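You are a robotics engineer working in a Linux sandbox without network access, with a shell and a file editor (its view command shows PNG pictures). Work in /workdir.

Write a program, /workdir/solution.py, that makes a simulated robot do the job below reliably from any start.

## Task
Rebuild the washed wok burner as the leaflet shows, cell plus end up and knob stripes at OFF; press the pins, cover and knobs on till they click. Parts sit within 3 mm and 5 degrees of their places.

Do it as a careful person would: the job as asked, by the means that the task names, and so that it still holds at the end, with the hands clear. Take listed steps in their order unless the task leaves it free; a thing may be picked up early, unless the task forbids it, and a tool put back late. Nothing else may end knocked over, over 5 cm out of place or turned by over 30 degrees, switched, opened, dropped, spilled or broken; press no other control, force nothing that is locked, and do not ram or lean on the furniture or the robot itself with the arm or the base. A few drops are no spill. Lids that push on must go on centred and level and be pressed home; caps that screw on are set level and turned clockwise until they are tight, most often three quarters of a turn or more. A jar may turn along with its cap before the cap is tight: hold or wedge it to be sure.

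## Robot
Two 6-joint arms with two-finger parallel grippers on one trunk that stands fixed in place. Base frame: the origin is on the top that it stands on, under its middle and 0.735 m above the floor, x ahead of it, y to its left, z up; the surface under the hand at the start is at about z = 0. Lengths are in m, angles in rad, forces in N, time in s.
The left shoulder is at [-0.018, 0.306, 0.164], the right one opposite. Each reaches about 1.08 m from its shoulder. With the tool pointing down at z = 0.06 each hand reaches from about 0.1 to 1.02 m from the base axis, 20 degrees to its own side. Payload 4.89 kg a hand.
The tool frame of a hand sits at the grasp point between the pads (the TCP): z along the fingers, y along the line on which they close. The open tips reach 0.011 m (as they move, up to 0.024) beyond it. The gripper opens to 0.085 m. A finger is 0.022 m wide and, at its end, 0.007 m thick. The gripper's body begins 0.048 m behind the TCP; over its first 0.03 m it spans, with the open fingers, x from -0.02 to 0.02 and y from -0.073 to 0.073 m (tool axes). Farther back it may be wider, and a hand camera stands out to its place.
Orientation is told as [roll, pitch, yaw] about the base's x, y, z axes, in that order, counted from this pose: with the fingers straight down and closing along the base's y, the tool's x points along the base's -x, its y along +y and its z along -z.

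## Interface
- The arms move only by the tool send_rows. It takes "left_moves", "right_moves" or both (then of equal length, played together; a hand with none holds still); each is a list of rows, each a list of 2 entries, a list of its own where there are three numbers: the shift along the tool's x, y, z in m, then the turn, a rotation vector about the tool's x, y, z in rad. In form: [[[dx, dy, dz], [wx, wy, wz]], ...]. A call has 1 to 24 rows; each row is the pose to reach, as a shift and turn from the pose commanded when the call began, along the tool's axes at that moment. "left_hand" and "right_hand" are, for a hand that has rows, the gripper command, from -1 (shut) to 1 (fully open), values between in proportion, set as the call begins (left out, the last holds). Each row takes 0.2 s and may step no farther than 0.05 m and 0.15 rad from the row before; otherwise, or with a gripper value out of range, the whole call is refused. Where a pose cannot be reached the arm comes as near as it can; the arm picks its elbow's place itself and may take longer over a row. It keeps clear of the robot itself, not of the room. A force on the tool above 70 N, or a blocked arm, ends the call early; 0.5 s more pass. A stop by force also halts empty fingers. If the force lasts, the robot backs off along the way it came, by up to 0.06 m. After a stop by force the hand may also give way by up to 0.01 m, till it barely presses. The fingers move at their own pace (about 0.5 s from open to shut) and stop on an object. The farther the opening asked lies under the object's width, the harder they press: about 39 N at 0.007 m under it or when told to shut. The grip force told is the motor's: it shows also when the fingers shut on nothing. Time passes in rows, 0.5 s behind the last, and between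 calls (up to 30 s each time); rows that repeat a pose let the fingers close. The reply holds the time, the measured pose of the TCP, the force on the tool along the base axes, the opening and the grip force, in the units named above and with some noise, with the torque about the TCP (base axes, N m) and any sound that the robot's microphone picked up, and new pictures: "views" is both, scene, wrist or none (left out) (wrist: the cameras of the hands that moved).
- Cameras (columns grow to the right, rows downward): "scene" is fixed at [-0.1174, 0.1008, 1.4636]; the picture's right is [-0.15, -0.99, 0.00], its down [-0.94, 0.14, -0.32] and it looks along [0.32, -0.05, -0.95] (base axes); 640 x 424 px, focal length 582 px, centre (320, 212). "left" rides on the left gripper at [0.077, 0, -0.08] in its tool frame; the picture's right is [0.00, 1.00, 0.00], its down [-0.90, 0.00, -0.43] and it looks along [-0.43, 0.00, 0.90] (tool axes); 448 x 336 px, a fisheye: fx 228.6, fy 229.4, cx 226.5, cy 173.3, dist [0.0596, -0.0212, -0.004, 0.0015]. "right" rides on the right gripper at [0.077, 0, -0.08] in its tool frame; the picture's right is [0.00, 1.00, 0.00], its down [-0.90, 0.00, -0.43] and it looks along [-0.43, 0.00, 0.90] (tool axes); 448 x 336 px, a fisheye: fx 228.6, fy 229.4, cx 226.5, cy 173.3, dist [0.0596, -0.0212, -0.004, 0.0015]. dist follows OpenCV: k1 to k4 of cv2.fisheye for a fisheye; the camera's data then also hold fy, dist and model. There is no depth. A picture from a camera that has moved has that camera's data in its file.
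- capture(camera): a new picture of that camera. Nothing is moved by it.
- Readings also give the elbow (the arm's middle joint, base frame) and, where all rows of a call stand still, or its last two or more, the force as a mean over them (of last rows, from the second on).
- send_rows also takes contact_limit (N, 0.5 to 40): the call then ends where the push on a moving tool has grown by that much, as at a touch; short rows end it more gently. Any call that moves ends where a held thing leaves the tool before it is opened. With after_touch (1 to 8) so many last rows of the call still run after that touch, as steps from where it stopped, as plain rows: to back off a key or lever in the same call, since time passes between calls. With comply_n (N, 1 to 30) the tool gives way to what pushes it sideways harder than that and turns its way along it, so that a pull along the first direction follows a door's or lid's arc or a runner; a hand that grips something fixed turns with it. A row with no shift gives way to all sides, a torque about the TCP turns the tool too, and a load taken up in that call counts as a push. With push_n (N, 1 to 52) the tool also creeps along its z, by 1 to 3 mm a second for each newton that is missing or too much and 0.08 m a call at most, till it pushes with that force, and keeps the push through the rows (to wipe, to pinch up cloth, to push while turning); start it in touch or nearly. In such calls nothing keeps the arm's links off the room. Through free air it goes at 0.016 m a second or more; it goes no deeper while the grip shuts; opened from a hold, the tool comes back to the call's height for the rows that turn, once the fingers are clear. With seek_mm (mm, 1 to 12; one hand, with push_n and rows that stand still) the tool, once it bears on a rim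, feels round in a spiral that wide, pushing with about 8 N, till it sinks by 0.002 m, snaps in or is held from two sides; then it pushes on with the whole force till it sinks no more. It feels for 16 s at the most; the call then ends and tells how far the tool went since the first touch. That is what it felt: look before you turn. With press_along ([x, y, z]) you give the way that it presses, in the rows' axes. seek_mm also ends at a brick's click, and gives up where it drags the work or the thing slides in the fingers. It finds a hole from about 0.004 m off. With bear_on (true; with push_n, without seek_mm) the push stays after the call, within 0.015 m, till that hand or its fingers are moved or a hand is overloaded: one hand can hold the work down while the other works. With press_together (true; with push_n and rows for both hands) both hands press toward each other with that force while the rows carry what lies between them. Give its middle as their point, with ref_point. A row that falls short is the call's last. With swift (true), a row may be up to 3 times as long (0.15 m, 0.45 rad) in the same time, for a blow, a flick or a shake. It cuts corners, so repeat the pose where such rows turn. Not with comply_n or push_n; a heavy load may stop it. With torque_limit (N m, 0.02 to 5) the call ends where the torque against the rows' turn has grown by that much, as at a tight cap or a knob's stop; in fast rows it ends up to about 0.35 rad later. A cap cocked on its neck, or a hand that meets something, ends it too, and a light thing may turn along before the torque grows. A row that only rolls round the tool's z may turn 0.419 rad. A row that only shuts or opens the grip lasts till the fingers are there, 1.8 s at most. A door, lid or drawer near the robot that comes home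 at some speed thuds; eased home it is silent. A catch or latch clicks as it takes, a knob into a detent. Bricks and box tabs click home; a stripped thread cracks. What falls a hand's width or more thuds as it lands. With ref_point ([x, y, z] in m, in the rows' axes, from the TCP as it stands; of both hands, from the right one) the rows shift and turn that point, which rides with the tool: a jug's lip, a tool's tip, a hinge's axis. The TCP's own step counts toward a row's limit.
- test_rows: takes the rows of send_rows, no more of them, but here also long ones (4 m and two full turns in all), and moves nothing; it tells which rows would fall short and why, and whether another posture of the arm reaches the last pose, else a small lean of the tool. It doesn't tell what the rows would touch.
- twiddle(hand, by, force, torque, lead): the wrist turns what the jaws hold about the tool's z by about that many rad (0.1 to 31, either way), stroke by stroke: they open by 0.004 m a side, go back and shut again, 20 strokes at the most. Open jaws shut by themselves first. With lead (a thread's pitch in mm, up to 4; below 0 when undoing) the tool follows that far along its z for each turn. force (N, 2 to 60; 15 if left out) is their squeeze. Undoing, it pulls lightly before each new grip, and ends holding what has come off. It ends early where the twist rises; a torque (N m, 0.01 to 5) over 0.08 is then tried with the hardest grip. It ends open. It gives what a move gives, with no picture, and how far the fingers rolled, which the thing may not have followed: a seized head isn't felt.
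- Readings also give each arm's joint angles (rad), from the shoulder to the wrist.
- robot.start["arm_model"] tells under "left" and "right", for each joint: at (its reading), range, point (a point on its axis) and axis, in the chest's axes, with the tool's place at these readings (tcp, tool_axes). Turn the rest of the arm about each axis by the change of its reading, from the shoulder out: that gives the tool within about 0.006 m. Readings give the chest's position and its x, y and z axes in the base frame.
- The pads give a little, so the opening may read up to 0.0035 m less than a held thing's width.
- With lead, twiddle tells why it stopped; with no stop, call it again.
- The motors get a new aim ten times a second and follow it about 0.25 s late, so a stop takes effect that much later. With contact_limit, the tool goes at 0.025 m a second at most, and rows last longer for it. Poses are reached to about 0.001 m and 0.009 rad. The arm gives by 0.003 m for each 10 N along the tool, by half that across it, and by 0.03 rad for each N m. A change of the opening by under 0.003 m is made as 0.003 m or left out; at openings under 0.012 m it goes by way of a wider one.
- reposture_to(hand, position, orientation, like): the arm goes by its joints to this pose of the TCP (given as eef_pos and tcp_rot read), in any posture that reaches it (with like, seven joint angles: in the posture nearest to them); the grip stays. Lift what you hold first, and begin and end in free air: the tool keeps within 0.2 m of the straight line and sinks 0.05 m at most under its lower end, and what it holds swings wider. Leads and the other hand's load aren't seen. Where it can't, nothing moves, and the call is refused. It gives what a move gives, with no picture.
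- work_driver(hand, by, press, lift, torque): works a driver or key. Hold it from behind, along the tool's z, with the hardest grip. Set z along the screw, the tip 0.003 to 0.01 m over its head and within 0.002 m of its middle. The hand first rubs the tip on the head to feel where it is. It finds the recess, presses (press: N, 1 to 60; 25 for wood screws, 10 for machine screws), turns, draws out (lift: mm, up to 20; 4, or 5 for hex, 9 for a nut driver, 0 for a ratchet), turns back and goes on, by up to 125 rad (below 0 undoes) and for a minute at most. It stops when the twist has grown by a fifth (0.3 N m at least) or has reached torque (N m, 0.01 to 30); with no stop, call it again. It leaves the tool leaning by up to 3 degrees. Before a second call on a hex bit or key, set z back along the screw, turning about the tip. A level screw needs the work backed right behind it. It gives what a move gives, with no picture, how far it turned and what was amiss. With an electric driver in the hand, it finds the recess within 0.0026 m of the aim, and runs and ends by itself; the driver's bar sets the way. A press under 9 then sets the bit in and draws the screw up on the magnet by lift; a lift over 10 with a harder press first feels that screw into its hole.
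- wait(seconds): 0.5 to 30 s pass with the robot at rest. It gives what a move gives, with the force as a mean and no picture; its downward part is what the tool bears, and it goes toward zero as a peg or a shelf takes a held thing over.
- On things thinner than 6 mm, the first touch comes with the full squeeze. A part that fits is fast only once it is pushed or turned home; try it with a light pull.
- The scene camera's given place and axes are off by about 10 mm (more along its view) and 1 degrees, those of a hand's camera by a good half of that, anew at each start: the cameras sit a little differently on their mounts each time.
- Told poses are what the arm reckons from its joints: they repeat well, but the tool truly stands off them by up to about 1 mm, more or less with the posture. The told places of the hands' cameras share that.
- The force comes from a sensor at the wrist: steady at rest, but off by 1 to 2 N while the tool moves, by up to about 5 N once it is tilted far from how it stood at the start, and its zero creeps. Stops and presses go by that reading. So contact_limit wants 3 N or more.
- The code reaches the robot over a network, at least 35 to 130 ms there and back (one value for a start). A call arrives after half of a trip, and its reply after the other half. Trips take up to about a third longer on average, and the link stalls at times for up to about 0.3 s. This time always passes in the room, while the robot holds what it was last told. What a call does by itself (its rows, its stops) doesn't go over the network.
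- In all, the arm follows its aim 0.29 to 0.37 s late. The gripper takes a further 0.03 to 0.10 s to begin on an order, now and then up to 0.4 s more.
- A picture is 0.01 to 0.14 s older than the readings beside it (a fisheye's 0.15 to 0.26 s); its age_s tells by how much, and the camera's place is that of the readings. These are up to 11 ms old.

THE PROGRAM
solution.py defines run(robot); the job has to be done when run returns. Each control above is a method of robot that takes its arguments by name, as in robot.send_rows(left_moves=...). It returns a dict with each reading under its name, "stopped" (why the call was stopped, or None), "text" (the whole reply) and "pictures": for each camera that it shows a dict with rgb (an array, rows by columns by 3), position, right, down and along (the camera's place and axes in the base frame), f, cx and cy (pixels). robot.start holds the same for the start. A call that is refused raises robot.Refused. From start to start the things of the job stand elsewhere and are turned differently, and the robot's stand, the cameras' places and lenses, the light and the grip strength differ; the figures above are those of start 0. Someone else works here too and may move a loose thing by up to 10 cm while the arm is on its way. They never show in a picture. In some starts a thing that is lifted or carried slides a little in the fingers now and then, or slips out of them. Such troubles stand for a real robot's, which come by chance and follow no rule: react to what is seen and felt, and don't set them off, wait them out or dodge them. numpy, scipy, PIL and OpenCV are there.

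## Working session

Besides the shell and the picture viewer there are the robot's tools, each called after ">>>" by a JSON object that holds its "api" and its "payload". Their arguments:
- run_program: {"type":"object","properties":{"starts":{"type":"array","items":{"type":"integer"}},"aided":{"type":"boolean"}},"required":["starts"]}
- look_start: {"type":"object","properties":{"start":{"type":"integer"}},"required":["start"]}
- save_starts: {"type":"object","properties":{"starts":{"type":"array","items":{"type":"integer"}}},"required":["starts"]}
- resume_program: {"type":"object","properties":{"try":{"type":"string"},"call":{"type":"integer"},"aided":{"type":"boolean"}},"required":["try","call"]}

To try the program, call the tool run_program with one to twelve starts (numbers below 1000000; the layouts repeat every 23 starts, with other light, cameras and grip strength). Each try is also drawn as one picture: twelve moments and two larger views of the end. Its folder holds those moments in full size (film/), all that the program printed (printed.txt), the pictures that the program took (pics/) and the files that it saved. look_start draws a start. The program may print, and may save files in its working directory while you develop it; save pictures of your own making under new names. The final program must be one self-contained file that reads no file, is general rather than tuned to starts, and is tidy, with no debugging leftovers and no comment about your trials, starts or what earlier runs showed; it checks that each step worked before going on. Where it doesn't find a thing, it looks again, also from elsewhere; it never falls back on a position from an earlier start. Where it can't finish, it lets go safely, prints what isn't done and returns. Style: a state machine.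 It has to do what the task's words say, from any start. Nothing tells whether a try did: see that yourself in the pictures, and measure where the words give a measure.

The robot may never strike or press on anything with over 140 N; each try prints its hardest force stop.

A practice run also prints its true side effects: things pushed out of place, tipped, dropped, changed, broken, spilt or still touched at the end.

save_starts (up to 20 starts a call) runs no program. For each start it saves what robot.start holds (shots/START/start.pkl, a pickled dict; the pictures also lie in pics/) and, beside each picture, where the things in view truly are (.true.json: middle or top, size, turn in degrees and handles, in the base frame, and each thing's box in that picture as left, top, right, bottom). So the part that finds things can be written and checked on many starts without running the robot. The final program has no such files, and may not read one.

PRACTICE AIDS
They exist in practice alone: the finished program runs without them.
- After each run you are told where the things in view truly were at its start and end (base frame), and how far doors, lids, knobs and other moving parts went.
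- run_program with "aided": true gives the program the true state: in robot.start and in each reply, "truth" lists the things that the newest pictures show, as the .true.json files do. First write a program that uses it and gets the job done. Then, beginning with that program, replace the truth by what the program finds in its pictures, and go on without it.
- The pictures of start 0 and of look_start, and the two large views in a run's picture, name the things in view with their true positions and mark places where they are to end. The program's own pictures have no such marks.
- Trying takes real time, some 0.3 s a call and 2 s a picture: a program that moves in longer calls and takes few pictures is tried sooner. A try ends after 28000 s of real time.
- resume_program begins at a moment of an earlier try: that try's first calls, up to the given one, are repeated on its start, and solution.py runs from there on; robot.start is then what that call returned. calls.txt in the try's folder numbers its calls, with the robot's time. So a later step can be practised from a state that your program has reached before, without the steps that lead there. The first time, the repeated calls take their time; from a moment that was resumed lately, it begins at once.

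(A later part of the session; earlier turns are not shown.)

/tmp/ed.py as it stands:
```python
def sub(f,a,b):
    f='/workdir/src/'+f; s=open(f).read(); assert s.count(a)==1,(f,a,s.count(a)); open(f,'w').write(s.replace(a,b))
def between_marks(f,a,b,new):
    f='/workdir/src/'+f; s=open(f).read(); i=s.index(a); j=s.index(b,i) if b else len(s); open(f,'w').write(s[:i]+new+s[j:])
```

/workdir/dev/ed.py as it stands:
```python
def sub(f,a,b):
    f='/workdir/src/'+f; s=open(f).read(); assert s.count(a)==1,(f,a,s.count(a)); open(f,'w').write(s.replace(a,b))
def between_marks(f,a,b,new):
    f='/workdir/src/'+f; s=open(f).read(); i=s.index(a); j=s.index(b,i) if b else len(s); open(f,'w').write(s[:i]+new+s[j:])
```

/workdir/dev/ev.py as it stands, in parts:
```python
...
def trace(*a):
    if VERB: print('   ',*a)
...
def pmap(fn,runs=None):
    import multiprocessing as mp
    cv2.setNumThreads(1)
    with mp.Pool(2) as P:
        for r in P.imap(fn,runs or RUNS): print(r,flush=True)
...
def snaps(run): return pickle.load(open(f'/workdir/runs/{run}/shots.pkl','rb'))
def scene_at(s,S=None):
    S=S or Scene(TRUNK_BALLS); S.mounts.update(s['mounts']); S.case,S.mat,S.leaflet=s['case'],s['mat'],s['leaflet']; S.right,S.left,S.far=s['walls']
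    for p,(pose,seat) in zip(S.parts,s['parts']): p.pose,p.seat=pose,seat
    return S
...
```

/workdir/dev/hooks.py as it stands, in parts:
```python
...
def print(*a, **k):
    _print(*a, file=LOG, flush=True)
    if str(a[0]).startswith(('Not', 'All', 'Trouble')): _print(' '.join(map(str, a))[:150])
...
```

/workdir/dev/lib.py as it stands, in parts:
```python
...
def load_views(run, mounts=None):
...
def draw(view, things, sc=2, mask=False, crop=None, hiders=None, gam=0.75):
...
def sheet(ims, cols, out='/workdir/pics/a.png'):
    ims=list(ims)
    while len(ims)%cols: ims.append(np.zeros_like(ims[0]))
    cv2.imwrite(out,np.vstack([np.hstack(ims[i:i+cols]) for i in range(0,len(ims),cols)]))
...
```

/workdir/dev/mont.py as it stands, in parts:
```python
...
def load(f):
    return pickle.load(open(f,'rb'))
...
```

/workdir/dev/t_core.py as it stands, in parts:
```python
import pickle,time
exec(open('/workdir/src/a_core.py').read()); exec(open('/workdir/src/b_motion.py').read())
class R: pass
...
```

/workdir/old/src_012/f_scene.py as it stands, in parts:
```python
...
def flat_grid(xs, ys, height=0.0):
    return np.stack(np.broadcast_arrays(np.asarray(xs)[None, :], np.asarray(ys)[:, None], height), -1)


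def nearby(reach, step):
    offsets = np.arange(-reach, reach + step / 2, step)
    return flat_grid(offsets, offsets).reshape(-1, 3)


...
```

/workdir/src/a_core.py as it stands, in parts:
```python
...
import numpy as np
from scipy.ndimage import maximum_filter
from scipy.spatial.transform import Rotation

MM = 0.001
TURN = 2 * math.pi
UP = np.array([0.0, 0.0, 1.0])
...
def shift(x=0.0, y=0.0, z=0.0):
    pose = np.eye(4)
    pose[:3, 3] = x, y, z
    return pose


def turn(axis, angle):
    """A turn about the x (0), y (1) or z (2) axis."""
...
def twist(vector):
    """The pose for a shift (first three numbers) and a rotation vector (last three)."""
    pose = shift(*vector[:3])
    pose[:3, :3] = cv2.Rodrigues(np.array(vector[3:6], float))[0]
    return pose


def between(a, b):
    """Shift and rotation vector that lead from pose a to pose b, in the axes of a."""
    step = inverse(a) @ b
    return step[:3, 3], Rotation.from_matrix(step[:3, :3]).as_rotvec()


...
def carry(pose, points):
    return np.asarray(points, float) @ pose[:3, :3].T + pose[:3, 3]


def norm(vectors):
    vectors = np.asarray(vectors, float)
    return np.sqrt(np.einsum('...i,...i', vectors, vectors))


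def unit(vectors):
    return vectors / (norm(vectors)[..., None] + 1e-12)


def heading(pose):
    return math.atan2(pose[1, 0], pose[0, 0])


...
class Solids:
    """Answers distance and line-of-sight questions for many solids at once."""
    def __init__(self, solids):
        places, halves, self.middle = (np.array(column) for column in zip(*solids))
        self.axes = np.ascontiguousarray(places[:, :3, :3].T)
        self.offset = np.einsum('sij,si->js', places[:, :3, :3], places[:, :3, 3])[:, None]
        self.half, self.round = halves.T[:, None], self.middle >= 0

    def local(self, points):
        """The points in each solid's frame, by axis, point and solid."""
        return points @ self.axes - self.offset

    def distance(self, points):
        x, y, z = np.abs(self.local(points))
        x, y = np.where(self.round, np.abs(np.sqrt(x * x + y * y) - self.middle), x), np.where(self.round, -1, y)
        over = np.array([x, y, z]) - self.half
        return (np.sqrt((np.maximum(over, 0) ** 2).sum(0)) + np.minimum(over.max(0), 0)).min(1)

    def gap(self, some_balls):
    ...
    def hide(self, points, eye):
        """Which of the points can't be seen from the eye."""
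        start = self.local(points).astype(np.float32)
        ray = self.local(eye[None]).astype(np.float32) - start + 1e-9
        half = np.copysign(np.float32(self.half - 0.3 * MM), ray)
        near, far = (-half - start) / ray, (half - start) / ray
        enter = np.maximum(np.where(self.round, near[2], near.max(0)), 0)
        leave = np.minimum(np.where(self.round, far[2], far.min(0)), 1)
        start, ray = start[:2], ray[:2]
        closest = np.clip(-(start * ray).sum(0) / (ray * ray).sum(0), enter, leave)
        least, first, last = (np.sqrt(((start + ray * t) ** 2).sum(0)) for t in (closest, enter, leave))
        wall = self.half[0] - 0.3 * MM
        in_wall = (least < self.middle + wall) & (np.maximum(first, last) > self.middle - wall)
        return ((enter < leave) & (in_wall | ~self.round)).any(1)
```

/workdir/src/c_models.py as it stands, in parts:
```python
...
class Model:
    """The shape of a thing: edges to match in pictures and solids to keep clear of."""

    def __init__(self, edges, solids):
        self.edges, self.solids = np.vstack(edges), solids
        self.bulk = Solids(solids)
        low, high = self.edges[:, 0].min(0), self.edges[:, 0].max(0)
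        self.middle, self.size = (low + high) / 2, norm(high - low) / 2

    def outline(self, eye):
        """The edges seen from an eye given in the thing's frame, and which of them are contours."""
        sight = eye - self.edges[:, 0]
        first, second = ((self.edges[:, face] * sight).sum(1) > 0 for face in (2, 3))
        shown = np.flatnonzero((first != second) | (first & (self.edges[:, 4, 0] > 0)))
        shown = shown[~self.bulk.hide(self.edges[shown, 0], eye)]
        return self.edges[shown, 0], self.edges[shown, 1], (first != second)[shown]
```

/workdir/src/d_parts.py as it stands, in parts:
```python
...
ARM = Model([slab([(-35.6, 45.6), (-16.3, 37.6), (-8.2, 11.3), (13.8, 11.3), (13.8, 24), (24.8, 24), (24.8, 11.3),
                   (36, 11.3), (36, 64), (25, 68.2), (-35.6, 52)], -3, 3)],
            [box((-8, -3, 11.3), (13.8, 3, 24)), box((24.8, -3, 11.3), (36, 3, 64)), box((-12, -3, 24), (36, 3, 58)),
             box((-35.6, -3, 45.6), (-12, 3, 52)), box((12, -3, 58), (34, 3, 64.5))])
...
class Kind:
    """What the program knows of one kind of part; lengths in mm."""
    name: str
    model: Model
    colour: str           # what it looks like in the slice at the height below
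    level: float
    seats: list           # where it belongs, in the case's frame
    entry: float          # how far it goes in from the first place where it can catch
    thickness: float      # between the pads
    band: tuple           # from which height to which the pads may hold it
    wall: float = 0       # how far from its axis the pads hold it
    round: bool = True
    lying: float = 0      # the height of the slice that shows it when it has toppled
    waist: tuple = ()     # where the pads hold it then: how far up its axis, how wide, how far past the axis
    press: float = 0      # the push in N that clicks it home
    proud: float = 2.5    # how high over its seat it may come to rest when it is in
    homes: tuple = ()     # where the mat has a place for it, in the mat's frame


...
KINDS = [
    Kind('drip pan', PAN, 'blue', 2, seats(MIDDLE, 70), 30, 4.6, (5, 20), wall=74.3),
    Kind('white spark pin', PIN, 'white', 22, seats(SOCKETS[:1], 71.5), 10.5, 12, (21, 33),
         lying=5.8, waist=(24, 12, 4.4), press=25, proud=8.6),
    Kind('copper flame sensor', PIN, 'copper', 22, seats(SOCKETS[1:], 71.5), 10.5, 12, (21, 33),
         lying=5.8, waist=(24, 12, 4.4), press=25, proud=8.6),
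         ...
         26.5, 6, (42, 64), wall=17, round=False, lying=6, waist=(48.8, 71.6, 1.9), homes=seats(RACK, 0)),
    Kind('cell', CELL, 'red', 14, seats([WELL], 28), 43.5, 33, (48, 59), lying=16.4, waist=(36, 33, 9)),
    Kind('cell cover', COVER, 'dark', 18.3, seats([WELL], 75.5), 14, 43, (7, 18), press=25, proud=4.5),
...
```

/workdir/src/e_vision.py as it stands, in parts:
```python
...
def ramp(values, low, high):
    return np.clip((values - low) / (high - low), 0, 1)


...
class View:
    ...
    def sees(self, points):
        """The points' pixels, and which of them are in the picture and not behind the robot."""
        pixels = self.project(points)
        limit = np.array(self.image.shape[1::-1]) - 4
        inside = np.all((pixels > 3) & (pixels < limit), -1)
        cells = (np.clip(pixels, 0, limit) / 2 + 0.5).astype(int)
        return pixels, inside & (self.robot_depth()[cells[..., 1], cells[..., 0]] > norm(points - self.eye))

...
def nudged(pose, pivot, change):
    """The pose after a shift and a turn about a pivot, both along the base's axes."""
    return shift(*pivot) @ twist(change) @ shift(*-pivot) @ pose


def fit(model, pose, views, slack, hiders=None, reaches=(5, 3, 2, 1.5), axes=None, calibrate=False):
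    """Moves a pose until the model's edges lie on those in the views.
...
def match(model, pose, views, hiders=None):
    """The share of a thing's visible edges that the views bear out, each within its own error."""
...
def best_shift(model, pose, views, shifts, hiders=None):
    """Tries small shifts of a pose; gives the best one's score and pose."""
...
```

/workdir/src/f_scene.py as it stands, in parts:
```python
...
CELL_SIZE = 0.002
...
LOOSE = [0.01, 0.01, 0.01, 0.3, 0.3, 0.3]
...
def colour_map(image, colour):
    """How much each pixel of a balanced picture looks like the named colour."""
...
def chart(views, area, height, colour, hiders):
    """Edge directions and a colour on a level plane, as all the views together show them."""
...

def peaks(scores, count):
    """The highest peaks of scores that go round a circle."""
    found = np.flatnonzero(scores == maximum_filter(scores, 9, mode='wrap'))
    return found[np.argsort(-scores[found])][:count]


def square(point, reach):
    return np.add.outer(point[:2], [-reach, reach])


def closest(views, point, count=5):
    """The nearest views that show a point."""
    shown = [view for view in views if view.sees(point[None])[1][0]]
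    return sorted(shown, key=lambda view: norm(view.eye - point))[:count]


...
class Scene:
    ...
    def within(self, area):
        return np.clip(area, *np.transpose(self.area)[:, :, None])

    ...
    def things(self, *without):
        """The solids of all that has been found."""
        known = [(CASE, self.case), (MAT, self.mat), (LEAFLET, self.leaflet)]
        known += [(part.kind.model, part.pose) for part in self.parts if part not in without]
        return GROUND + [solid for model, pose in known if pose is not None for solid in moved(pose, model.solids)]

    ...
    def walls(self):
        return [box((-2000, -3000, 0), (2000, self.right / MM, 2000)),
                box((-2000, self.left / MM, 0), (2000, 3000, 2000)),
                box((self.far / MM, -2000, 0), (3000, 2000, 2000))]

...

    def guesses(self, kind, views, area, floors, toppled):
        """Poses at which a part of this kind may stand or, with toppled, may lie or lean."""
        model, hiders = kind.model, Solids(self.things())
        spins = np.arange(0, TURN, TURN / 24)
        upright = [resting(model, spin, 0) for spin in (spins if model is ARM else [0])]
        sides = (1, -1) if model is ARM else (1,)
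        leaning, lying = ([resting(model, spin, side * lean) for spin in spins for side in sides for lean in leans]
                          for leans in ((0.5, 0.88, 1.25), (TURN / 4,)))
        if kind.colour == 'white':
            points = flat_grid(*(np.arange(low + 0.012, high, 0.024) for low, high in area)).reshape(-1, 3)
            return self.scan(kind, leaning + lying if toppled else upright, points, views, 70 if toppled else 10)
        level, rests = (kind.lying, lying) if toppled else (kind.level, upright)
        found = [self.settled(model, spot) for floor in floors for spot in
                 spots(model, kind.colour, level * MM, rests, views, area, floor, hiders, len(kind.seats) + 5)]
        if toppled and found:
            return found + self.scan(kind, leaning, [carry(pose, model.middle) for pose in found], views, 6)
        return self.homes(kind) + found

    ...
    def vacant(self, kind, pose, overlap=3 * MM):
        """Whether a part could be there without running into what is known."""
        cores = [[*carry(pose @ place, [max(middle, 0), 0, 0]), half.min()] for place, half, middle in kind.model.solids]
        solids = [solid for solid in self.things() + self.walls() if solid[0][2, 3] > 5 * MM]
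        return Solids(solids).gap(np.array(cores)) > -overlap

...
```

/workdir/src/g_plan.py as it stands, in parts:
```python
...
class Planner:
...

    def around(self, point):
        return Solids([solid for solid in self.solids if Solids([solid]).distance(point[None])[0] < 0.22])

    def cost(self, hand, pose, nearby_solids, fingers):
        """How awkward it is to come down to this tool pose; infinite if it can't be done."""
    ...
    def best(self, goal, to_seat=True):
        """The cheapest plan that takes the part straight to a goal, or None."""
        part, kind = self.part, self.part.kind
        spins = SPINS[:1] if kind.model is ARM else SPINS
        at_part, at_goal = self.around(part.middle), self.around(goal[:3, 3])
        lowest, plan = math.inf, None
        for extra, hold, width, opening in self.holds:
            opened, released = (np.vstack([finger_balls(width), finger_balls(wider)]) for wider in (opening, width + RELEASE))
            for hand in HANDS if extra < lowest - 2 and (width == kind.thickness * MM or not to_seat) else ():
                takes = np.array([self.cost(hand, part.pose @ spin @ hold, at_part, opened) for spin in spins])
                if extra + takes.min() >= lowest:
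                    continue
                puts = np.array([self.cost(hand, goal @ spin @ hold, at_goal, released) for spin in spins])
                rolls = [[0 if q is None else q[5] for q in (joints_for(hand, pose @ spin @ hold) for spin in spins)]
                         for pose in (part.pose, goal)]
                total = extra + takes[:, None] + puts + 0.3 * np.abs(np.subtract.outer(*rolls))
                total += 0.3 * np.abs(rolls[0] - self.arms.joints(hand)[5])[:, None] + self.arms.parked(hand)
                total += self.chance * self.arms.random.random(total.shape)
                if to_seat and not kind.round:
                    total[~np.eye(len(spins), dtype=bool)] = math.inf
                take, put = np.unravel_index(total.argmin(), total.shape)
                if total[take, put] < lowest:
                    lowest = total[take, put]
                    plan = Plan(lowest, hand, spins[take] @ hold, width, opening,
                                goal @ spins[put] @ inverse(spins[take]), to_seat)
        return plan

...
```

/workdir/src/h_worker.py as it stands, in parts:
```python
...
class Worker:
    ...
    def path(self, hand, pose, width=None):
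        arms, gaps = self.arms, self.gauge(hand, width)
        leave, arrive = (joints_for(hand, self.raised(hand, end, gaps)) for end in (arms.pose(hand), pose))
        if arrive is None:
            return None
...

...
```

```bash
cd /workdir; pkill -f t_white; export OMP_NUM_THREADS=1 OPENBLAS_NUM_THREADS=1; python3 - <<'E'
exec(open('/workdir/dev/ed.py').read())
sub('a_core.py',"from scipy.ndimage import maximum_filter\n","from scipy.ndimage import gaussian_filter, map_coordinates, maximum_filter\n")
sub('c_models.py',"""    \"\"\"The shape of a thing: edges to match in pictures and solids to keep clear of.\"\"\"
""","""    \"\"\"The shape of a thing: edges to match in pictures, solids to keep clear of, balls that fill it, points around it.\"\"\"
""")
sub('c_models.py',"""        self.middle, self.size = (low + high) / 2, norm(high - low) / 2
""","""        self.middle, self.size = (low + high) / 2, norm(high - low) / 2
        points = np.random.default_rng(0).uniform(low - 0.009, high + 0.009, (4000, 3))
        distance = self.bulk.distance(points)
        self.filling = np.column_stack([points, -distance])[distance < -0.8 * MM][:80]
        self.halo = points[(distance > 0.003) & (distance < 0.009)][:80]
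""")
between_marks('f_scene.py',"def peaks(","def peaks(","""def tumbled(kind, views, area, hiders):
    \"\"\"Poses, turned in any way, in which a part would fill the space where the views agree on its colour.\"\"\"
    model, random, cell = kind.model, np.random.default_rng(0), np.array([1, 1, 2]) * CELL_SIZE
    charts = [chart(views, area, height, kind.colour, hiders) for height in np.arange(1, 35) * cell[2]]
    space, corner = np.dstack([evidence[..., 2].T for evidence, _ in charts]), charts[0][1]
    inside = model.filling[model.filling[:, 2] < kind.painted * MM, :3]
    probes = np.vstack([inside, model.halo]) - model.middle
    weights = np.r_[np.full(len(inside), 1 / len(inside)), np.full(len(model.halo), -0.5 / len(model.halo))]

    def worth(turns, middles):
        points = probes @ turns.as_matrix().swapaxes(1, 2) + middles[:, None]
        return weights @ map_coordinates(space, ((points - corner) / cell).T, order=1)

    blurred = gaussian_filter(space, 0.005 / cell)
    seeds = np.argwhere((blurred == maximum_filter(blurred, 0.04 // cell)) & (blurred > 0.4))
    found = []
    for seed in sorted(seeds, key=lambda seed: -blurred[tuple(seed)])[:10]:
        turns = Rotation.from_quat(random.normal(size=(3000, 4)))
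        middles = corner + seed * cell + random.normal(0, model.size / 3, (3000, 3))
        best = np.argsort(-worth(turns, middles))[:40]
        for size in (1, 0.7, 0.5, 0.35, 0.25, 0.15):
            steps = random.normal(0, size, (40, 40, 6)) * (np.arange(40) > 0)[:, None]
            turns = Rotation.from_rotvec(0.3 * steps[..., 3:].reshape(-1, 3)) * turns[np.repeat(best, 40)]
            middles = middles[np.repeat(best, 40)] + 0.005 * steps[..., :3].reshape(-1, 3)
            scores = worth(turns, middles)
            best = scores.reshape(40, 40).argmax(1) + 40 * np.arange(40)
        found += [(scores[i], twist(np.r_[middles[i], turns[i].as_rotvec()]) @ shift(*-model.middle)) for i in best]
    poses, marks = [], np.vstack([np.zeros(3), 0.03 * UP, model.middle + [0.03 * (model is ARM), 0, 0]])
    for score, pose in sorted(found, key=lambda entry: -entry[0]):
        if score > 0.3 and all(norm(carry(pose, marks) - carry(other, marks)).max() > 0.01 for other in poses):
            poses.append(pose)
    return poses[:24]


def levelled(model, pose):
    \"\"\"The nearest pose in which the thing stands, lies or is upside down on level ground.\"\"\"
    up = pose[2, :3]
    rest = pose[:3, :3] @ unit(up * ([0, 0, 1] if abs(up[2]) > 0.7 else [model is not ARM, 1, 0]))
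    spin = unit(np.cross(rest, UP)) * math.acos(min(rest[2], 1))
    return nudged(pose, carry(pose, model.middle), np.r_[0, 0, 0, spin])


""")
sub('d_parts.py',"""    lying: float = 0      # the height of the slice that shows it when it has toppled
""","""    lying: float = 0      # the height of the slice that shows it when it has toppled
    painted: float = 99   # how far up its colour reaches
""")
sub('d_parts.py',"lying=16.4, waist","lying=16.4, painted=42, waist")
E
cat > dev/t_hull.py <<'E'
exec(open('/workdir/dev/ev.py').read())
def f(job):
    run,a,b,idx,true,reach=job; SS=snaps(run); S=scene_at(SS[a]); V,_=load_views(run,S.mounts); V=V[a-1:b]
    part=S.parts[idx] if isinstance(idx,int) else next(p for p in S.parts if idx in p.kind.name and p.pose is None); k=part.kind; part.pose=None
    H=Solids(S.things()); t0=time.time(); area=S.within(square(np.array(true)+[0.03,-0.04,0],reach)); P=tumbled(k,V,area,H); t1=time.time()
    out=f'{run} {a}:{b} {k.name} {len(P)} poses {t1-t0:.1f}s'
    res=[]
    for i,p in enumerate(P):
        m=carry(p,k.model.middle); near=closest(V,m)
        if len(near)<2: continue
        q=best_shift(k.model,p,near,nearby(0.006,0.0015),H)[1]; q=fit(k.model,q,near,LOOSE,H,(4,3,2,1.5)); res.append((match(k.model,q,near,H),i,q,norm(m-true)))
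    res.sort(key=lambda r:-r[0])
    for sc,i,q,d in res[:3]: out+=f'\n    {sc:.2f} rank {i} off {d/MM:.0f} -> {(carry(q,k.model.middle)/MM).round()} up {q[2,:3].round(2)} {S.vacant(k,q)}'
    if res:
        q=res[0][2]; m=carry(q,k.model.middle); cv2.imwrite(f'/tmp/hull_{run}_{a}_{b}.png',np.hstack([draw(v,[(k.model,q)],2,crop=(m,200),hiders=H) for v in (closest(V,m,3)*3)[:3]]))
    return out
jobs=[('017_start119',81,84,'arm',(.423,-.3,.013),.13),('017_start119',102,108,'arm',(.423,-.3,.013),.13),('017_start121',101,104,'arm',(.354,-.107,.015),.13),('017_start121',101,114,'arm',(.354,-.107,.015),.27),
 ('016_start14',107,110,'arm',(.42,-.06,.04),.13),('016_start14',107,120,'arm',(.42,-.06,.04),.13),('016_start20',150,153,'knob',(.263,-.642,.012),.13),('016_start20',150,156,'knob',(.263,-.642,.012),.13)]
pmap(f,jobs)
sheet([cv2.imread(f'/tmp/hull_{j[0]}_{j[1]}_{j[2]}.png') for j in jobs if os.path.exists(f'/tmp/hull_{j[0]}_{j[1]}_{j[2]}.png')],2)
E
python3 dev/t_hull.py
```

```text
017_start119 81:84 support arm 24 poses 3.1s
    0.36 rank 10 off 110 -> [ 397. -235.   98.] up [ 0.37 -0.55 -0.75] True
    0.36 rank 3 off 112 -> [ 394. -230.   94.] up [ 0.7   0.62 -0.35] False
    0.34 rank 8 off 113 -> [ 394. -234.   99.] up [0.08 0.59 0.8 ] True
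017_start119 102:108 support arm 24 poses 3.1s
    0.37 rank 11 off 21 -> [ 438. -301.   14.] up [ 0.36 -0.91  0.21] True
    0.32 rank 6 off 19 -> [ 436. -319.   14.] up [-0.    1.   -0.09] True
    0.30 rank 12 off 127 -> [ 353. -236.  105.] up [0.53 0.7  0.48] False
017_start121 101:104 support arm 24 poses 2.6s
    0.53 rank 2 off 135 -> [458. -32.  17.] up [ 0.36  0.56 -0.75] False
    0.50 rank 17 off 135 -> [459. -31.  17.] up [ 0.43  0.56 -0.71] False
    0.49 rank 7 off 120 -> [462. -45.  18.] up [0.58 0.48 0.66] True
017_start121 101:114 support arm 24 poses 6.3s
    0.36 rank 9 off 361 -> [623. 114.  80.] up [ 0.63 -0.08 -0.77] True
    0.33 rank 1 off 240 -> [421. 107. 106.] up [-0.41  0.48  0.77] False
    0.33 rank 2 off 331 -> [605. 101.  98.] up [0.81 0.53 0.24] True
016_start14 107:110 support arm 24 poses 2.4s
    0.49 rank 4 off 155 -> [ 447. -206.   29.] up [ 0.9  -0.34 -0.27] False
    0.43 rank 1 off 148 -> [ 441. -203.   32.] up [ 0.34 -0.32  0.88] True
    0.40 rank 14 off 143 -> [ 444. -200.   43.] up [-0.41  0.35 -0.84] False
016_start14 107:120 support arm 24 poses 3.1s
    0.41 rank 13 off 146 -> [ 436. -200.   40.] up [-0.55  0.35 -0.76] True
    0.37 rank 3 off 156 -> [ 445. -208.   26.] up [ 0.94  0.35 -0.04] True
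    0.34 rank 16 off 24 -> [423. -61.  62.] up [-0.43  0.11  0.89] True
016_start20 150:153 knob 24 poses 2.1s
016_start20 150:156 knob 24 poses 2.5s
    0.75 rank 21 off 4 -> [ 263. -642.   12.] up [-0.   -0.02 -1.  ] True
    0.75 rank 18 off 5 -> [ 263. -642.   12.] up [-0.   -0.01 -1.  ] True
    0.59 rank 16 off 5 -> [ 263. -642.   14.] up [ 0.   -0.04  1.  ] True
```

```bash
cd /workdir; export OMP_NUM_THREADS=1 OPENBLAS_NUM_THREADS=1; cat > dev/t_x.py <<'E'
exec(open('/workdir/dev/ev.py').read())
jobs=[('017_start119',81,84,'arm',(.423,-.3,.013),.13),('017_start119',102,108,'arm',(.423,-.3,.013),.13),('017_start121',101,107,'arm',(.354,-.107,.015),.13),
 ('016_start14',107,112,'arm',(.42,-.06,.04),.13)]
ims=[]
for run,a,b,idx,true,reach in jobs:
    SS=snaps(run); S=scene_at(SS[a]); V,_=load_views(run,S.mounts); V=V[a-1:b]; H=Solids(S.things()); area=S.within(square(np.array(true),reach))
    for z in (0.008,0.016,0.028,0.05):
        e,_=chart(V,area,z,'dark',H); ims.append(cv2.resize((e[:130,:130,2]*255).clip(0,255).astype(np.uint8),(260,260)))
    v=closest(V,np.array(true))[0]; ims.append(cv2.resize((colour_map(v.image,'dark')*255).astype(np.uint8),(260,260)))
sheet(ims,5)
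E
python3 dev/t_x.py
```

```text
(no output)
```

View /workdir/pics/a.png

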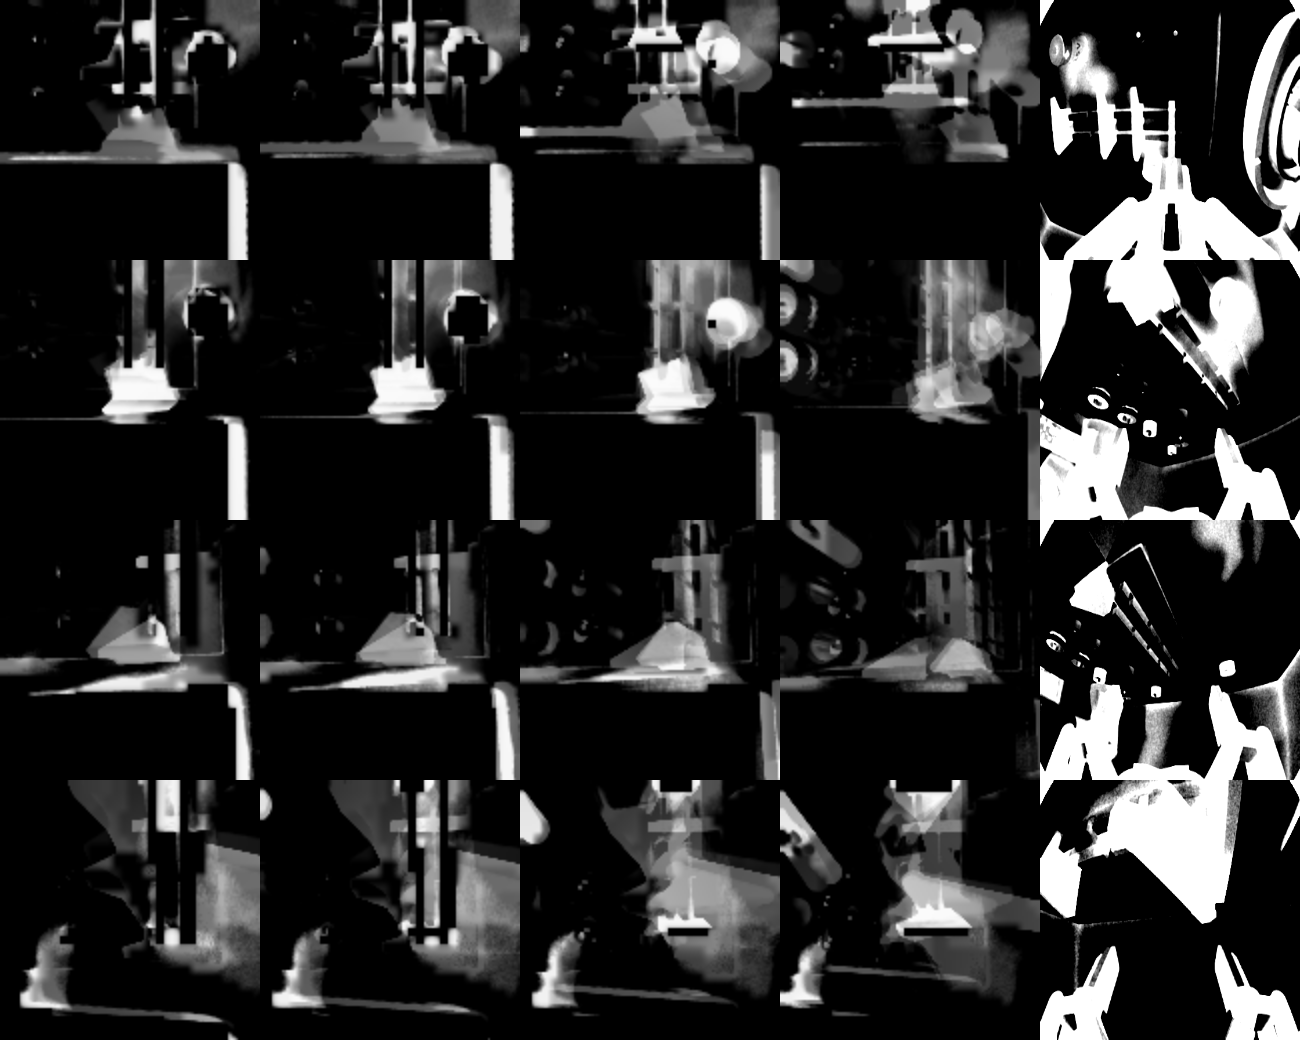

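```bash
cd /workdir; export OMP_NUM_THREADS=1 OPENBLAS_NUM_THREADS=1; python3 - <<'E'
exec(open('/workdir/dev/ed.py').read())
sub('a_core.py',"from scipy.ndimage import gaussian_filter, map_coordinates, maximum_filter\n","from scipy.ndimage import map_coordinates, maximum_filter\n")
sub('c_models.py',"""        points = np.random.default_rng(0).uniform(low - 0.009, high + 0.009, (4000, 3))
""","""        margin = 0.007 * (high - low > 0.007)
        points = np.random.default_rng(0).uniform(low - margin, high + margin, (4000, 3))
""")
sub('c_models.py',"(distance > 0.003) & (distance < 0.009)","(distance > 0.002) & (distance < 0.007)")
between_marks('f_scene.py',"def tumbled(","def levelled(","""def shown(view, points, hiders):
    \"\"\"Which of the points a view shows, and their colours.\"\"\"
    pixels, seen = view.sees(points)
    seen = np.flatnonzero(seen & (norm(points - view.eye) < 0.45))
    seen = seen[~hiders.hide(points[seen], view.eye)]
    columns, rows = np.round(pixels[seen]).astype(int).T
    return seen, view.image[rows, columns]


def tumbled(kind, views, centre, hiders):
    \"\"\"Poses near a point, turned in any way, in which a part would stand out most in the views.\"\"\"
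    model, random, cell = kind.model, np.random.default_rng(0), kind.model.size / 20
    points = centre + cell * (np.indices((72, 72, 72)).reshape(3, -1).T - 36)
    space, counts = np.zeros((2, len(points)))
    for view in views:
        seen, colours = shown(view, points, hiders)
        dark = ramp(-np.log(colours.max(1) + 0.02), 0.2, 2) if kind.colour == 'dark' else None
        space[seen] += (colour_map(colours, kind.colour) if dark is None else dark) - 0.4
        counts[seen] += 1
    space = (space / (counts + 1)).reshape(72, 72, 72)
    inside = model.filling[model.filling[:, 2] < kind.painted * MM, :3]
    probes = np.vstack([inside, model.halo]) - model.middle
    weights = np.r_[np.full(len(inside), 1 / len(inside)), np.full(len(model.halo), -0.7 / len(model.halo))]

    def worth(turns, middles):
        cells = (probes @ turns.as_matrix().swapaxes(1, 2) + middles[:, None] - points[0]) / cell
        return weights @ map_coordinates(space, cells.T, order=0)

    turns = Rotation.from_quat(random.normal(size=(N0, 4)))
    middles = centre + random.normal(0, model.size / 4, (N0, 3))
    best = np.argsort(-worth(turns, middles))[:N1]
    for size in (1, 1, 0.7, 0.7, 0.5, 0.35, 0.25, 0.15):
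        steps = (random.normal(0, size, (N1, 30, 6)) * (np.arange(30) > 0)[:, None]).reshape(-1, 6)
        turns = Rotation.from_rotvec(0.2 * steps[:, 3:]) * turns[np.repeat(best, 30)]
        middles = middles[np.repeat(best, 30)] + 0.004 * steps[:, :3]
        scores = worth(turns, middles)
        best = scores.reshape(N1, 30).argmax(1) + 30 * np.arange(N1)
    poses, marks = [], np.vstack([np.zeros(3), 0.03 * UP, model.middle + [0.03 * (model is ARM), 0, 0]])
    for index in sorted(best, key=lambda index: -scores[index]):
        pose = twist(np.r_[middles[index], turns[index].as_rotvec()]) @ shift(*-model.middle)
        if all(norm(carry(pose, marks) - carry(other, marks)).max() > 0.01 for other in poses):
            poses.append(pose)
    return poses[:12]


N0, N1 = 40000, 200


""")
sub('f_scene.py',"""    def guesses(self""","""    def blobs(self, kind, views, area):
        \"\"\"The middles of the largest spaces that show a part's colour from all sides and aren't explained.\"\"\"
        xs, ys = (np.arange(low, high, 0.008) for low, high in area)
        points = np.vstack([flat_grid(xs, ys, z).reshape(-1, 3) for z in np.arange(0.003, 0.135, 0.008)])
        hiders = Solids(self.things())
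        alike = self.things(*(part for part in self.parts if part.kind.colour != kind.colour))
        alike = Solids([solid for solid in alike if solid[2] >= 0 or solid[1].max() < 0.06] + self.walls())
        votes, vetoes = np.zeros((2, len(points)))
        for view in views:
            seen, colours = shown(view, points, hiders)
            level = colour_map(colours, kind.colour)
            vetoes[seen] += level < 0.2
            seen = seen[level > 0.5]
            votes[seen] += ~alike.hide(3 * points[seen] - 2 * view.eye, view.eye)
        keep = (votes >= 2 + 4 * vetoes) & (points[:, 0] > -9)
        points, votes, middles = points[keep], np.minimum(votes[keep], 4), []
        while len(points) > 2 and len(middles) < 4:
            near = cdist(points, points) < 0.75 * kind.model.size
            middles.append(points[near[(near @ votes).argmax()]].mean(0))
            trace('blob', (middles[-1] / MM).round(), (near @ votes).max())  # dev
            far = norm(points - middles[-1]) > kind.model.size
            points, votes = points[far], votes[far]
        return middles

    def guesses(self""")
sub('a_core.py',"from scipy.spatial.transform","from scipy.spatial.distance import cdist\nfrom scipy.spatial.transform")
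E
cat > dev/t_hull.py <<'E'
exec(open('/workdir/dev/ev.py').read())
def f(job):
    run,a,b,idx,true,reach=job; SS=snaps(run); S=scene_at(SS[a]); V,_=load_views(run,S.mounts); V=V[a-1:b]
    part=S.parts[idx] if isinstance(idx,int) else next(p for p in S.parts if idx in p.kind.name and p.pose is None); k=part.kind; part.pose=None
    H=Solids(S.things()); t0=time.time(); area=S.within(square(np.array(true)+[0.03,-0.04,0],reach)); B=S.blobs(k,V,area); t1=time.time()
    out=f'{run} {a}:{b} {k.name} blobs off {[round(norm(c-true)/MM) for c in B]} {t1-t0:.1f}s'
    res=[]
    for c in B:
      for i,p in enumerate(tumbled(k,closest(V,c,6),c,H)):
        m=carry(p,k.model.middle); near=closest(V,m)
        if len(near)<2: continue
        q=best_shift(k.model,p,near,nearby(0.006,0.0015),H)[1]; q=fit(k.model,q,near,LOOSE,H,(6,4,3,2,1.5)); res.append((match(k.model,q,near,H),i,q,norm(m-true)))
    res.sort(key=lambda r:-r[0]); out+=f' {time.time()-t1:.0f}s'
    for sc,i,q,d in res[:3]: out+=f'\n    {sc:.2f} rank {i} off {d/MM:.0f} -> {(carry(q,k.model.middle)/MM).round()} up {q[2,:3].round(2)} {S.vacant(k,q)}'
    if res:
        q=res[0][2]; m=carry(q,k.model.middle); cv2.imwrite(f'/tmp/hull_{run}_{a}_{b}.png',np.hstack([draw(v,[(k.model,q)],2,crop=(m,200),hiders=H) for v in (closest(V,m,3)*3)[:3]]))
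    return out
jobs=[('017_start119',81,84,'arm',(.423,-.3,.013),.13),('017_start119',102,108,'arm',(.423,-.3,.013),.13),('017_start121',101,104,'arm',(.354,-.107,.015),.13),('017_start121',101,114,'arm',(.354,-.107,.015),.27),
 ('016_start14',107,110,'arm',(.42,-.06,.04),.13),('016_start14',107,120,'arm',(.42,-.06,.04),.13),('016_start20',150,153,'knob',(.263,-.642,.012),.13),('016_start20',150,156,'knob',(.263,-.642,.012),.13)]
pmap(f,jobs)
sheet([cv2.imread(f'/tmp/hull_{j[0]}_{j[1]}_{j[2]}.png') for j in jobs if os.path.exists(f'/tmp/hull_{j[0]}_{j[1]}_{j[2]}.png')],2)
E
rm /tmp/hull_*; python3 dev/t_hull.py
```

```text
017_start119 81:84 support arm blobs off [115, 139, 120, 182] 0.2s 14s
    0.35 rank 5 off 90 -> [ 418. -255.   85.] up [0.84 0.51 0.18] False
    0.34 rank 11 off 90 -> [ 395. -259.   88.] up [ 0.02 -0.67  0.74] False
    0.33 rank 9 off 183 -> [ 465. -422.  139.] up [ 0.9  -0.42 -0.04] True
Still running in the background as job /tmp/bash_jobs.1000/1ec7c1786e5e (pid 8623).
```

```bash
kill -- -$(cat /tmp/bash_jobs.1000/1ec7c1786e5e/pid); sleep 1; free -m; dmesg 2>/dev/null | tail -3; cat /sys/fs/cgroup/memory.max 2>/dev/null; cat /sys/fs/cgroup/memory.events 2>/dev/null
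```

```text
               total        used        free      shared  buff/cache   available
Mem:            3984         279        3784          13          90        3705
Swap:              0           0           0
```

```bash
cd /workdir; export OMP_NUM_THREADS=1 OPENBLAS_NUM_THREADS=1; python3 - <<'E'
exec(open('/workdir/dev/ed.py').read())
sub('a_core.py',"""        places, halves, self.middle = (np.array""","""        self.solids = solids
        places, halves, self.middle = (np.array""")
sub('a_core.py',"""    def distance(self, points):
        x, y, z""","""    def distances(self, points):
        x, y, z""")
sub('a_core.py',"""        return (np.sqrt((np.maximum(over, 0) ** 2).sum(0)) + np.minimum(over.max(0), 0)).min(1)
""","""        return np.sqrt((np.maximum(over, 0) ** 2).sum(0)) + np.minimum(over.max(0), 0)

    def distance(self, points):
        return self.distances(points).min(1)

    def around(self, points, reach):
        \"\"\"The first solid and those that come within reach of the points.\"\"\"
        near = self.distances(points).min(0) < reach
        return Solids(self.solids[:1] + list(itertools.compress(self.solids[1:], near[1:])))
""")
sub('a_core.py',"""        start = self.local(points).astype(np.float32)
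""","""        if len(points) > 2000:
            return np.hstack([self.hide(some, eye) for some in np.array_split(points, len(points) // 1000)])
        start = self.local(points).astype(np.float32)
""")
sub('f_scene.py',"""kind.model.size / 20
    points = centre + cell * (np.indices((72, 72, 72)).reshape(3, -1).T - 36)""","""kind.model.size / 18
    points = centre + cell * (np.indices((60, 60, 60)).reshape(3, -1).T - 30)""")
sub('f_scene.py',"""        seen, colours = shown(view, points, hiders)
        dark""","""        seen, colours = shown(view, points, hiders.around(np.linspace(centre, view.eye, 12), 35 * cell))
        dark""")
sub('f_scene.py',"reshape(72, 72, 72)","reshape(60, 60, 60)")
sub('f_scene.py',"""        keep = (votes >= 2 + 4 * vetoes) & (points[:, 0] > -9)
        points, votes, middles = points[keep], np.minimum(votes[keep], 4), []""","""        keep = np.argsort(4 * vetoes - votes)[:3000]
        keep = keep[votes[keep] >= 2 + 4 * vetoes[keep]]
        points, votes, middles = points[keep], np.minimum(votes[keep], 4), []""")
sub('g_plan.py',"""    def around(self, point):
        return Solids([solid for solid in self.solids if Solids([solid]).distance(point[None])[0] < 0.22])

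""","")
sub('g_plan.py',"self.around(part.middle), self.around(goal[:3, 3])","(Solids(self.solids).around(point[None], 0.22) for point in (part.middle, goal[:3, 3]))")
E
timeout 500 python3 dev/t_hull.py
```

```text
017_start119 81:84 support arm blobs off [115, 139, 182, 120] 0.2s 5s
    0.34 rank 6 off 93 -> [ 394. -270.   88.] up [0.43 0.53 0.73] True
    0.32 rank 5 off 144 -> [ 487. -343.  135.] up [0.87 0.25 0.42] True
    0.32 rank 7 off 93 -> [ 397. -261.  100.] up [0.74 0.62 0.24] False
017_start119 102:108 support arm blobs off [11, 124, 126, 124] 0.3s 7s
    0.39 rank 4 off 127 -> [ 527. -218.    8.] up [0.39 0.59 0.71] True
    0.38 rank 8 off 3 -> [ 426. -304.   11.] up [-0.01 -0.99 -0.16] True
    0.36 rank 5 off 122 -> [ 526. -239.   18.] up [-0.12 -0.66 -0.74] True
017_start121 101:104 support arm blobs off [26, 152, 103, 145] 0.2s 6s
    0.39 rank 6 off 40 -> [380. -87.  25.] up [-0.44  0.5  -0.75] True
    0.39 rank 8 off 48 -> [390. -72.  11.] up [0.86 0.5  0.08] False
    0.37 rank 7 off 42 -> [379. -91.  31.] up [-0.87 -0.5  -0.06] True
017_start121 101:114 support arm blobs off [161, 137, 229, 213] 1.0s 9s
    0.37 rank 10 off 181 -> [259.  17. 115.] up [-0.39 -0.06 -0.92] False
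    0.32 rank 2 off 215 -> [236.  49.  98.] up [-0.   -0.51  0.86] True
    0.31 rank 9 off 225 -> [234.  68.  92.] up [ 0.7  -0.48  0.54] True
016_start14 107:110 support arm blobs off [28, 118, 155, 66] 0.1s 6s
    0.38 rank 7 off 19 -> [425. -69.  53.] up [0.05 0.04 1.  ] True
    0.35 rank 1 off 20 -> [420. -65.  56.] up [0.04 0.1  0.99] False
    0.29 rank 1 off 22 -> [416. -64.  61.] up [-0.19 -0.04  0.98] True
016_start14 107:120 support arm blobs off [27, 143, 65, 55] 0.4s 9s
    0.72 rank 4 off 125 -> [ 432. -192.   39.] up [-0.01  0.    1.  ] False
    0.40 rank 7 off 125 -> [ 431. -190.   42.] up [-0.15  0.04  0.99] False
    0.38 rank 9 off 26 -> [442. -62.  38.] up [ 0.98 -0.13  0.17] True
016_start20 150:153 knob blobs off [134, 80] 0.1s 2s
    0.19 rank 8 off 68 -> [ 227. -644.   69.] up [0.02 0.88 0.48] True
016_start20 150:156 knob blobs off [147, 127, 145, 101] 0.2s 4s
    0.27 rank 9 off 106 -> [ 290. -569.   78.] up [-0.99 -0.15  0.04] True
    0.27 rank 7 off 130 -> [ 320. -657.  129.] up [-0.76  0.57 -0.31] True
    0.27 rank 7 off 110 -> [ 284. -565.   81.] up [ 0.79  0.61 -0.02] True
```

```bash
cd /workdir; export OMP_NUM_THREADS=1 OPENBLAS_NUM_THREADS=1; cat > dev/t_x.py <<'E'
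exec(open('/workdir/dev/ev.py').read())
run='017_start119'; SS=snaps(run); S=scene_at(SS[102]); V,_=load_views(run,S.mounts); V=V[81:84]+V[102:]
for p in S.parts:
    if p.kind.model is ARM and p.seat is None: p.pose=None
H=Solids(S.things()); c=np.array([.423,-.3,.013]); near=[v for v in closest(V,c,30) if not H.hide(c[None],v.eye)[0]][:8]
res=[]
for dz in (-0.2,0,0.2):
  for lean in np.arange(0,0.7,0.1):
    for yaw in np.radians([-25,-17,-10]):
        p=shift(*c)@turn(2,yaw)@turn(1,dz)@turn(0,-TURN/4-lean)@shift(*-ARM.middle)
        q=best_shift(ARM,p,near,nearby(0.006,0.0015),H)[1]; q=fit(ARM,q,near,LOOSE,H,(6,4,3,2,1.5)); res.append((match(ARM,q,near,H),q))
res.sort(key=lambda r:-r[0])
for sc,q in res[:4]: print(round(sc,2),(carry(q,ARM.middle)/MM).round(1),q[2,:3],heading(q))
q=res[0][1]; np.save('/tmp/p119.npy',q)
sheet([draw(v,[(ARM,q)],3,crop=(c,330),hiders=H) for v in near],4)
E
timeout 500 python3 dev/t_x.py
```

```text
0.77 [ 422.3 -301.    12.6] [ 0.113 -0.883 -0.455] -0.2940381860781688
0.77 [ 422.3 -301.    12.6] [ 0.113 -0.883 -0.455] -0.2944159533038125
0.77 [ 422.3 -301.    12.6] [ 0.113 -0.883 -0.455] -0.2944426411186665
0.76 [ 422.3 -301.    12.6] [ 0.113 -0.883 -0.455] -0.2945166106182774
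```

View /workdir/pics/a.png

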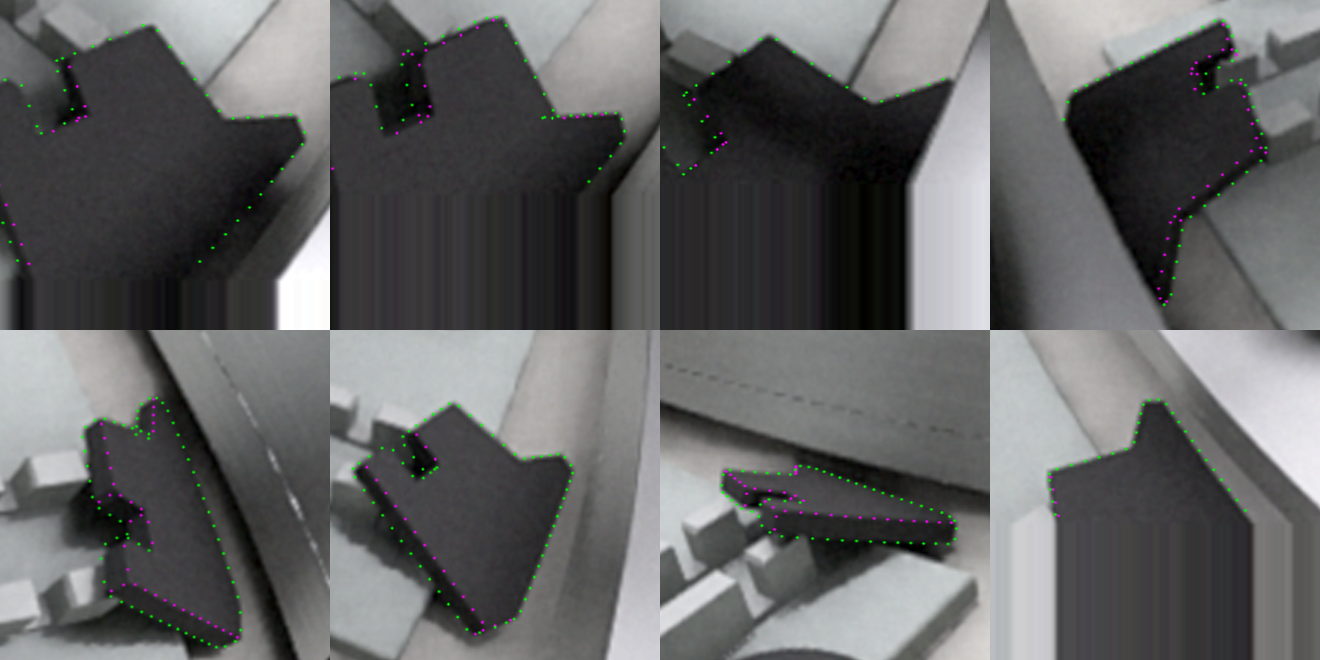

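```bash
cd /workdir; export OMP_NUM_THREADS=1 OPENBLAS_NUM_THREADS=1; cat > dev/t_x.py <<'E'
exec(open('/workdir/dev/ev.py').read())
import inspect
src=open('/workdir/src/f_scene.py').read(); src=src[src.index('def tumbled'):src.index('N0, N1 =')]
src=src.replace("    return poses[:12]","    W=lambda p: float(worth(Rotation.from_matrix(p[None,:3,:3]),carry(p,model.middle)[None])[0])\n    return poses[:12],W")
exec(src)
run='017_start119'; SS=snaps(run); S=scene_at(SS[102]); V0,_=load_views(run,S.mounts)
for p in S.parts:
    if p.kind.model is ARM and p.seat is None: p.pose=None
H=Solids(S.things()); T=np.load('/tmp/p119.npy'); c=carry(T,ARM.middle)
for V in (V0[80:84],V0[101:108],V0[101:]):
    near=closest(V,c,6); P,W=tumbled(KINDS[6],near,c+[.005,.005,.005],H)
    print(len(near),'true',round(W(T),3),[(round(W(p),3),round(norm(between(T,p)[1]),2),round(norm(carry(p,ARM.middle)-c)/MM)) for p in P[:7]], round(match(ARM,T,near,H),2))
print(len(ARM.filling),len(ARM.halo))
E
timeout 500 python3 dev/t_x.py
```

```text
3 true 0.029 [(0.114, np.float64(2.97), 26), (0.113, np.float64(2.76), 14), (0.112, np.float64(2.65), 15), (0.111, np.float64(3.09), 22), (0.11, np.float64(0.16), 6), (0.108, np.float64(3.06), 11), (0.107, np.float64(3.06), 13)] 0.44
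6 true 0.232 [(0.291, np.float64(0.28), 6), (0.269, np.float64(2.85), 30), (0.268, np.float64(2.84), 16), (0.267, np.float64(3.01), 13), (0.267, np.float64(0.59), 10), (0.265, np.float64(0.95), 18), (0.265, np.float64(3.04), 25)] 0.77
6 true 0.256 [(0.352, np.float64(0.32), 8), (0.33, np.float64(2.91), 21), (0.325, np.float64(2.92), 13), (0.321, np.float64(0.56), 5), (0.319, np.float64(2.88), 24), (0.318, np.float64(1.69), 25), (0.316, np.float64(0.34), 12)] 0.74
80 80
```

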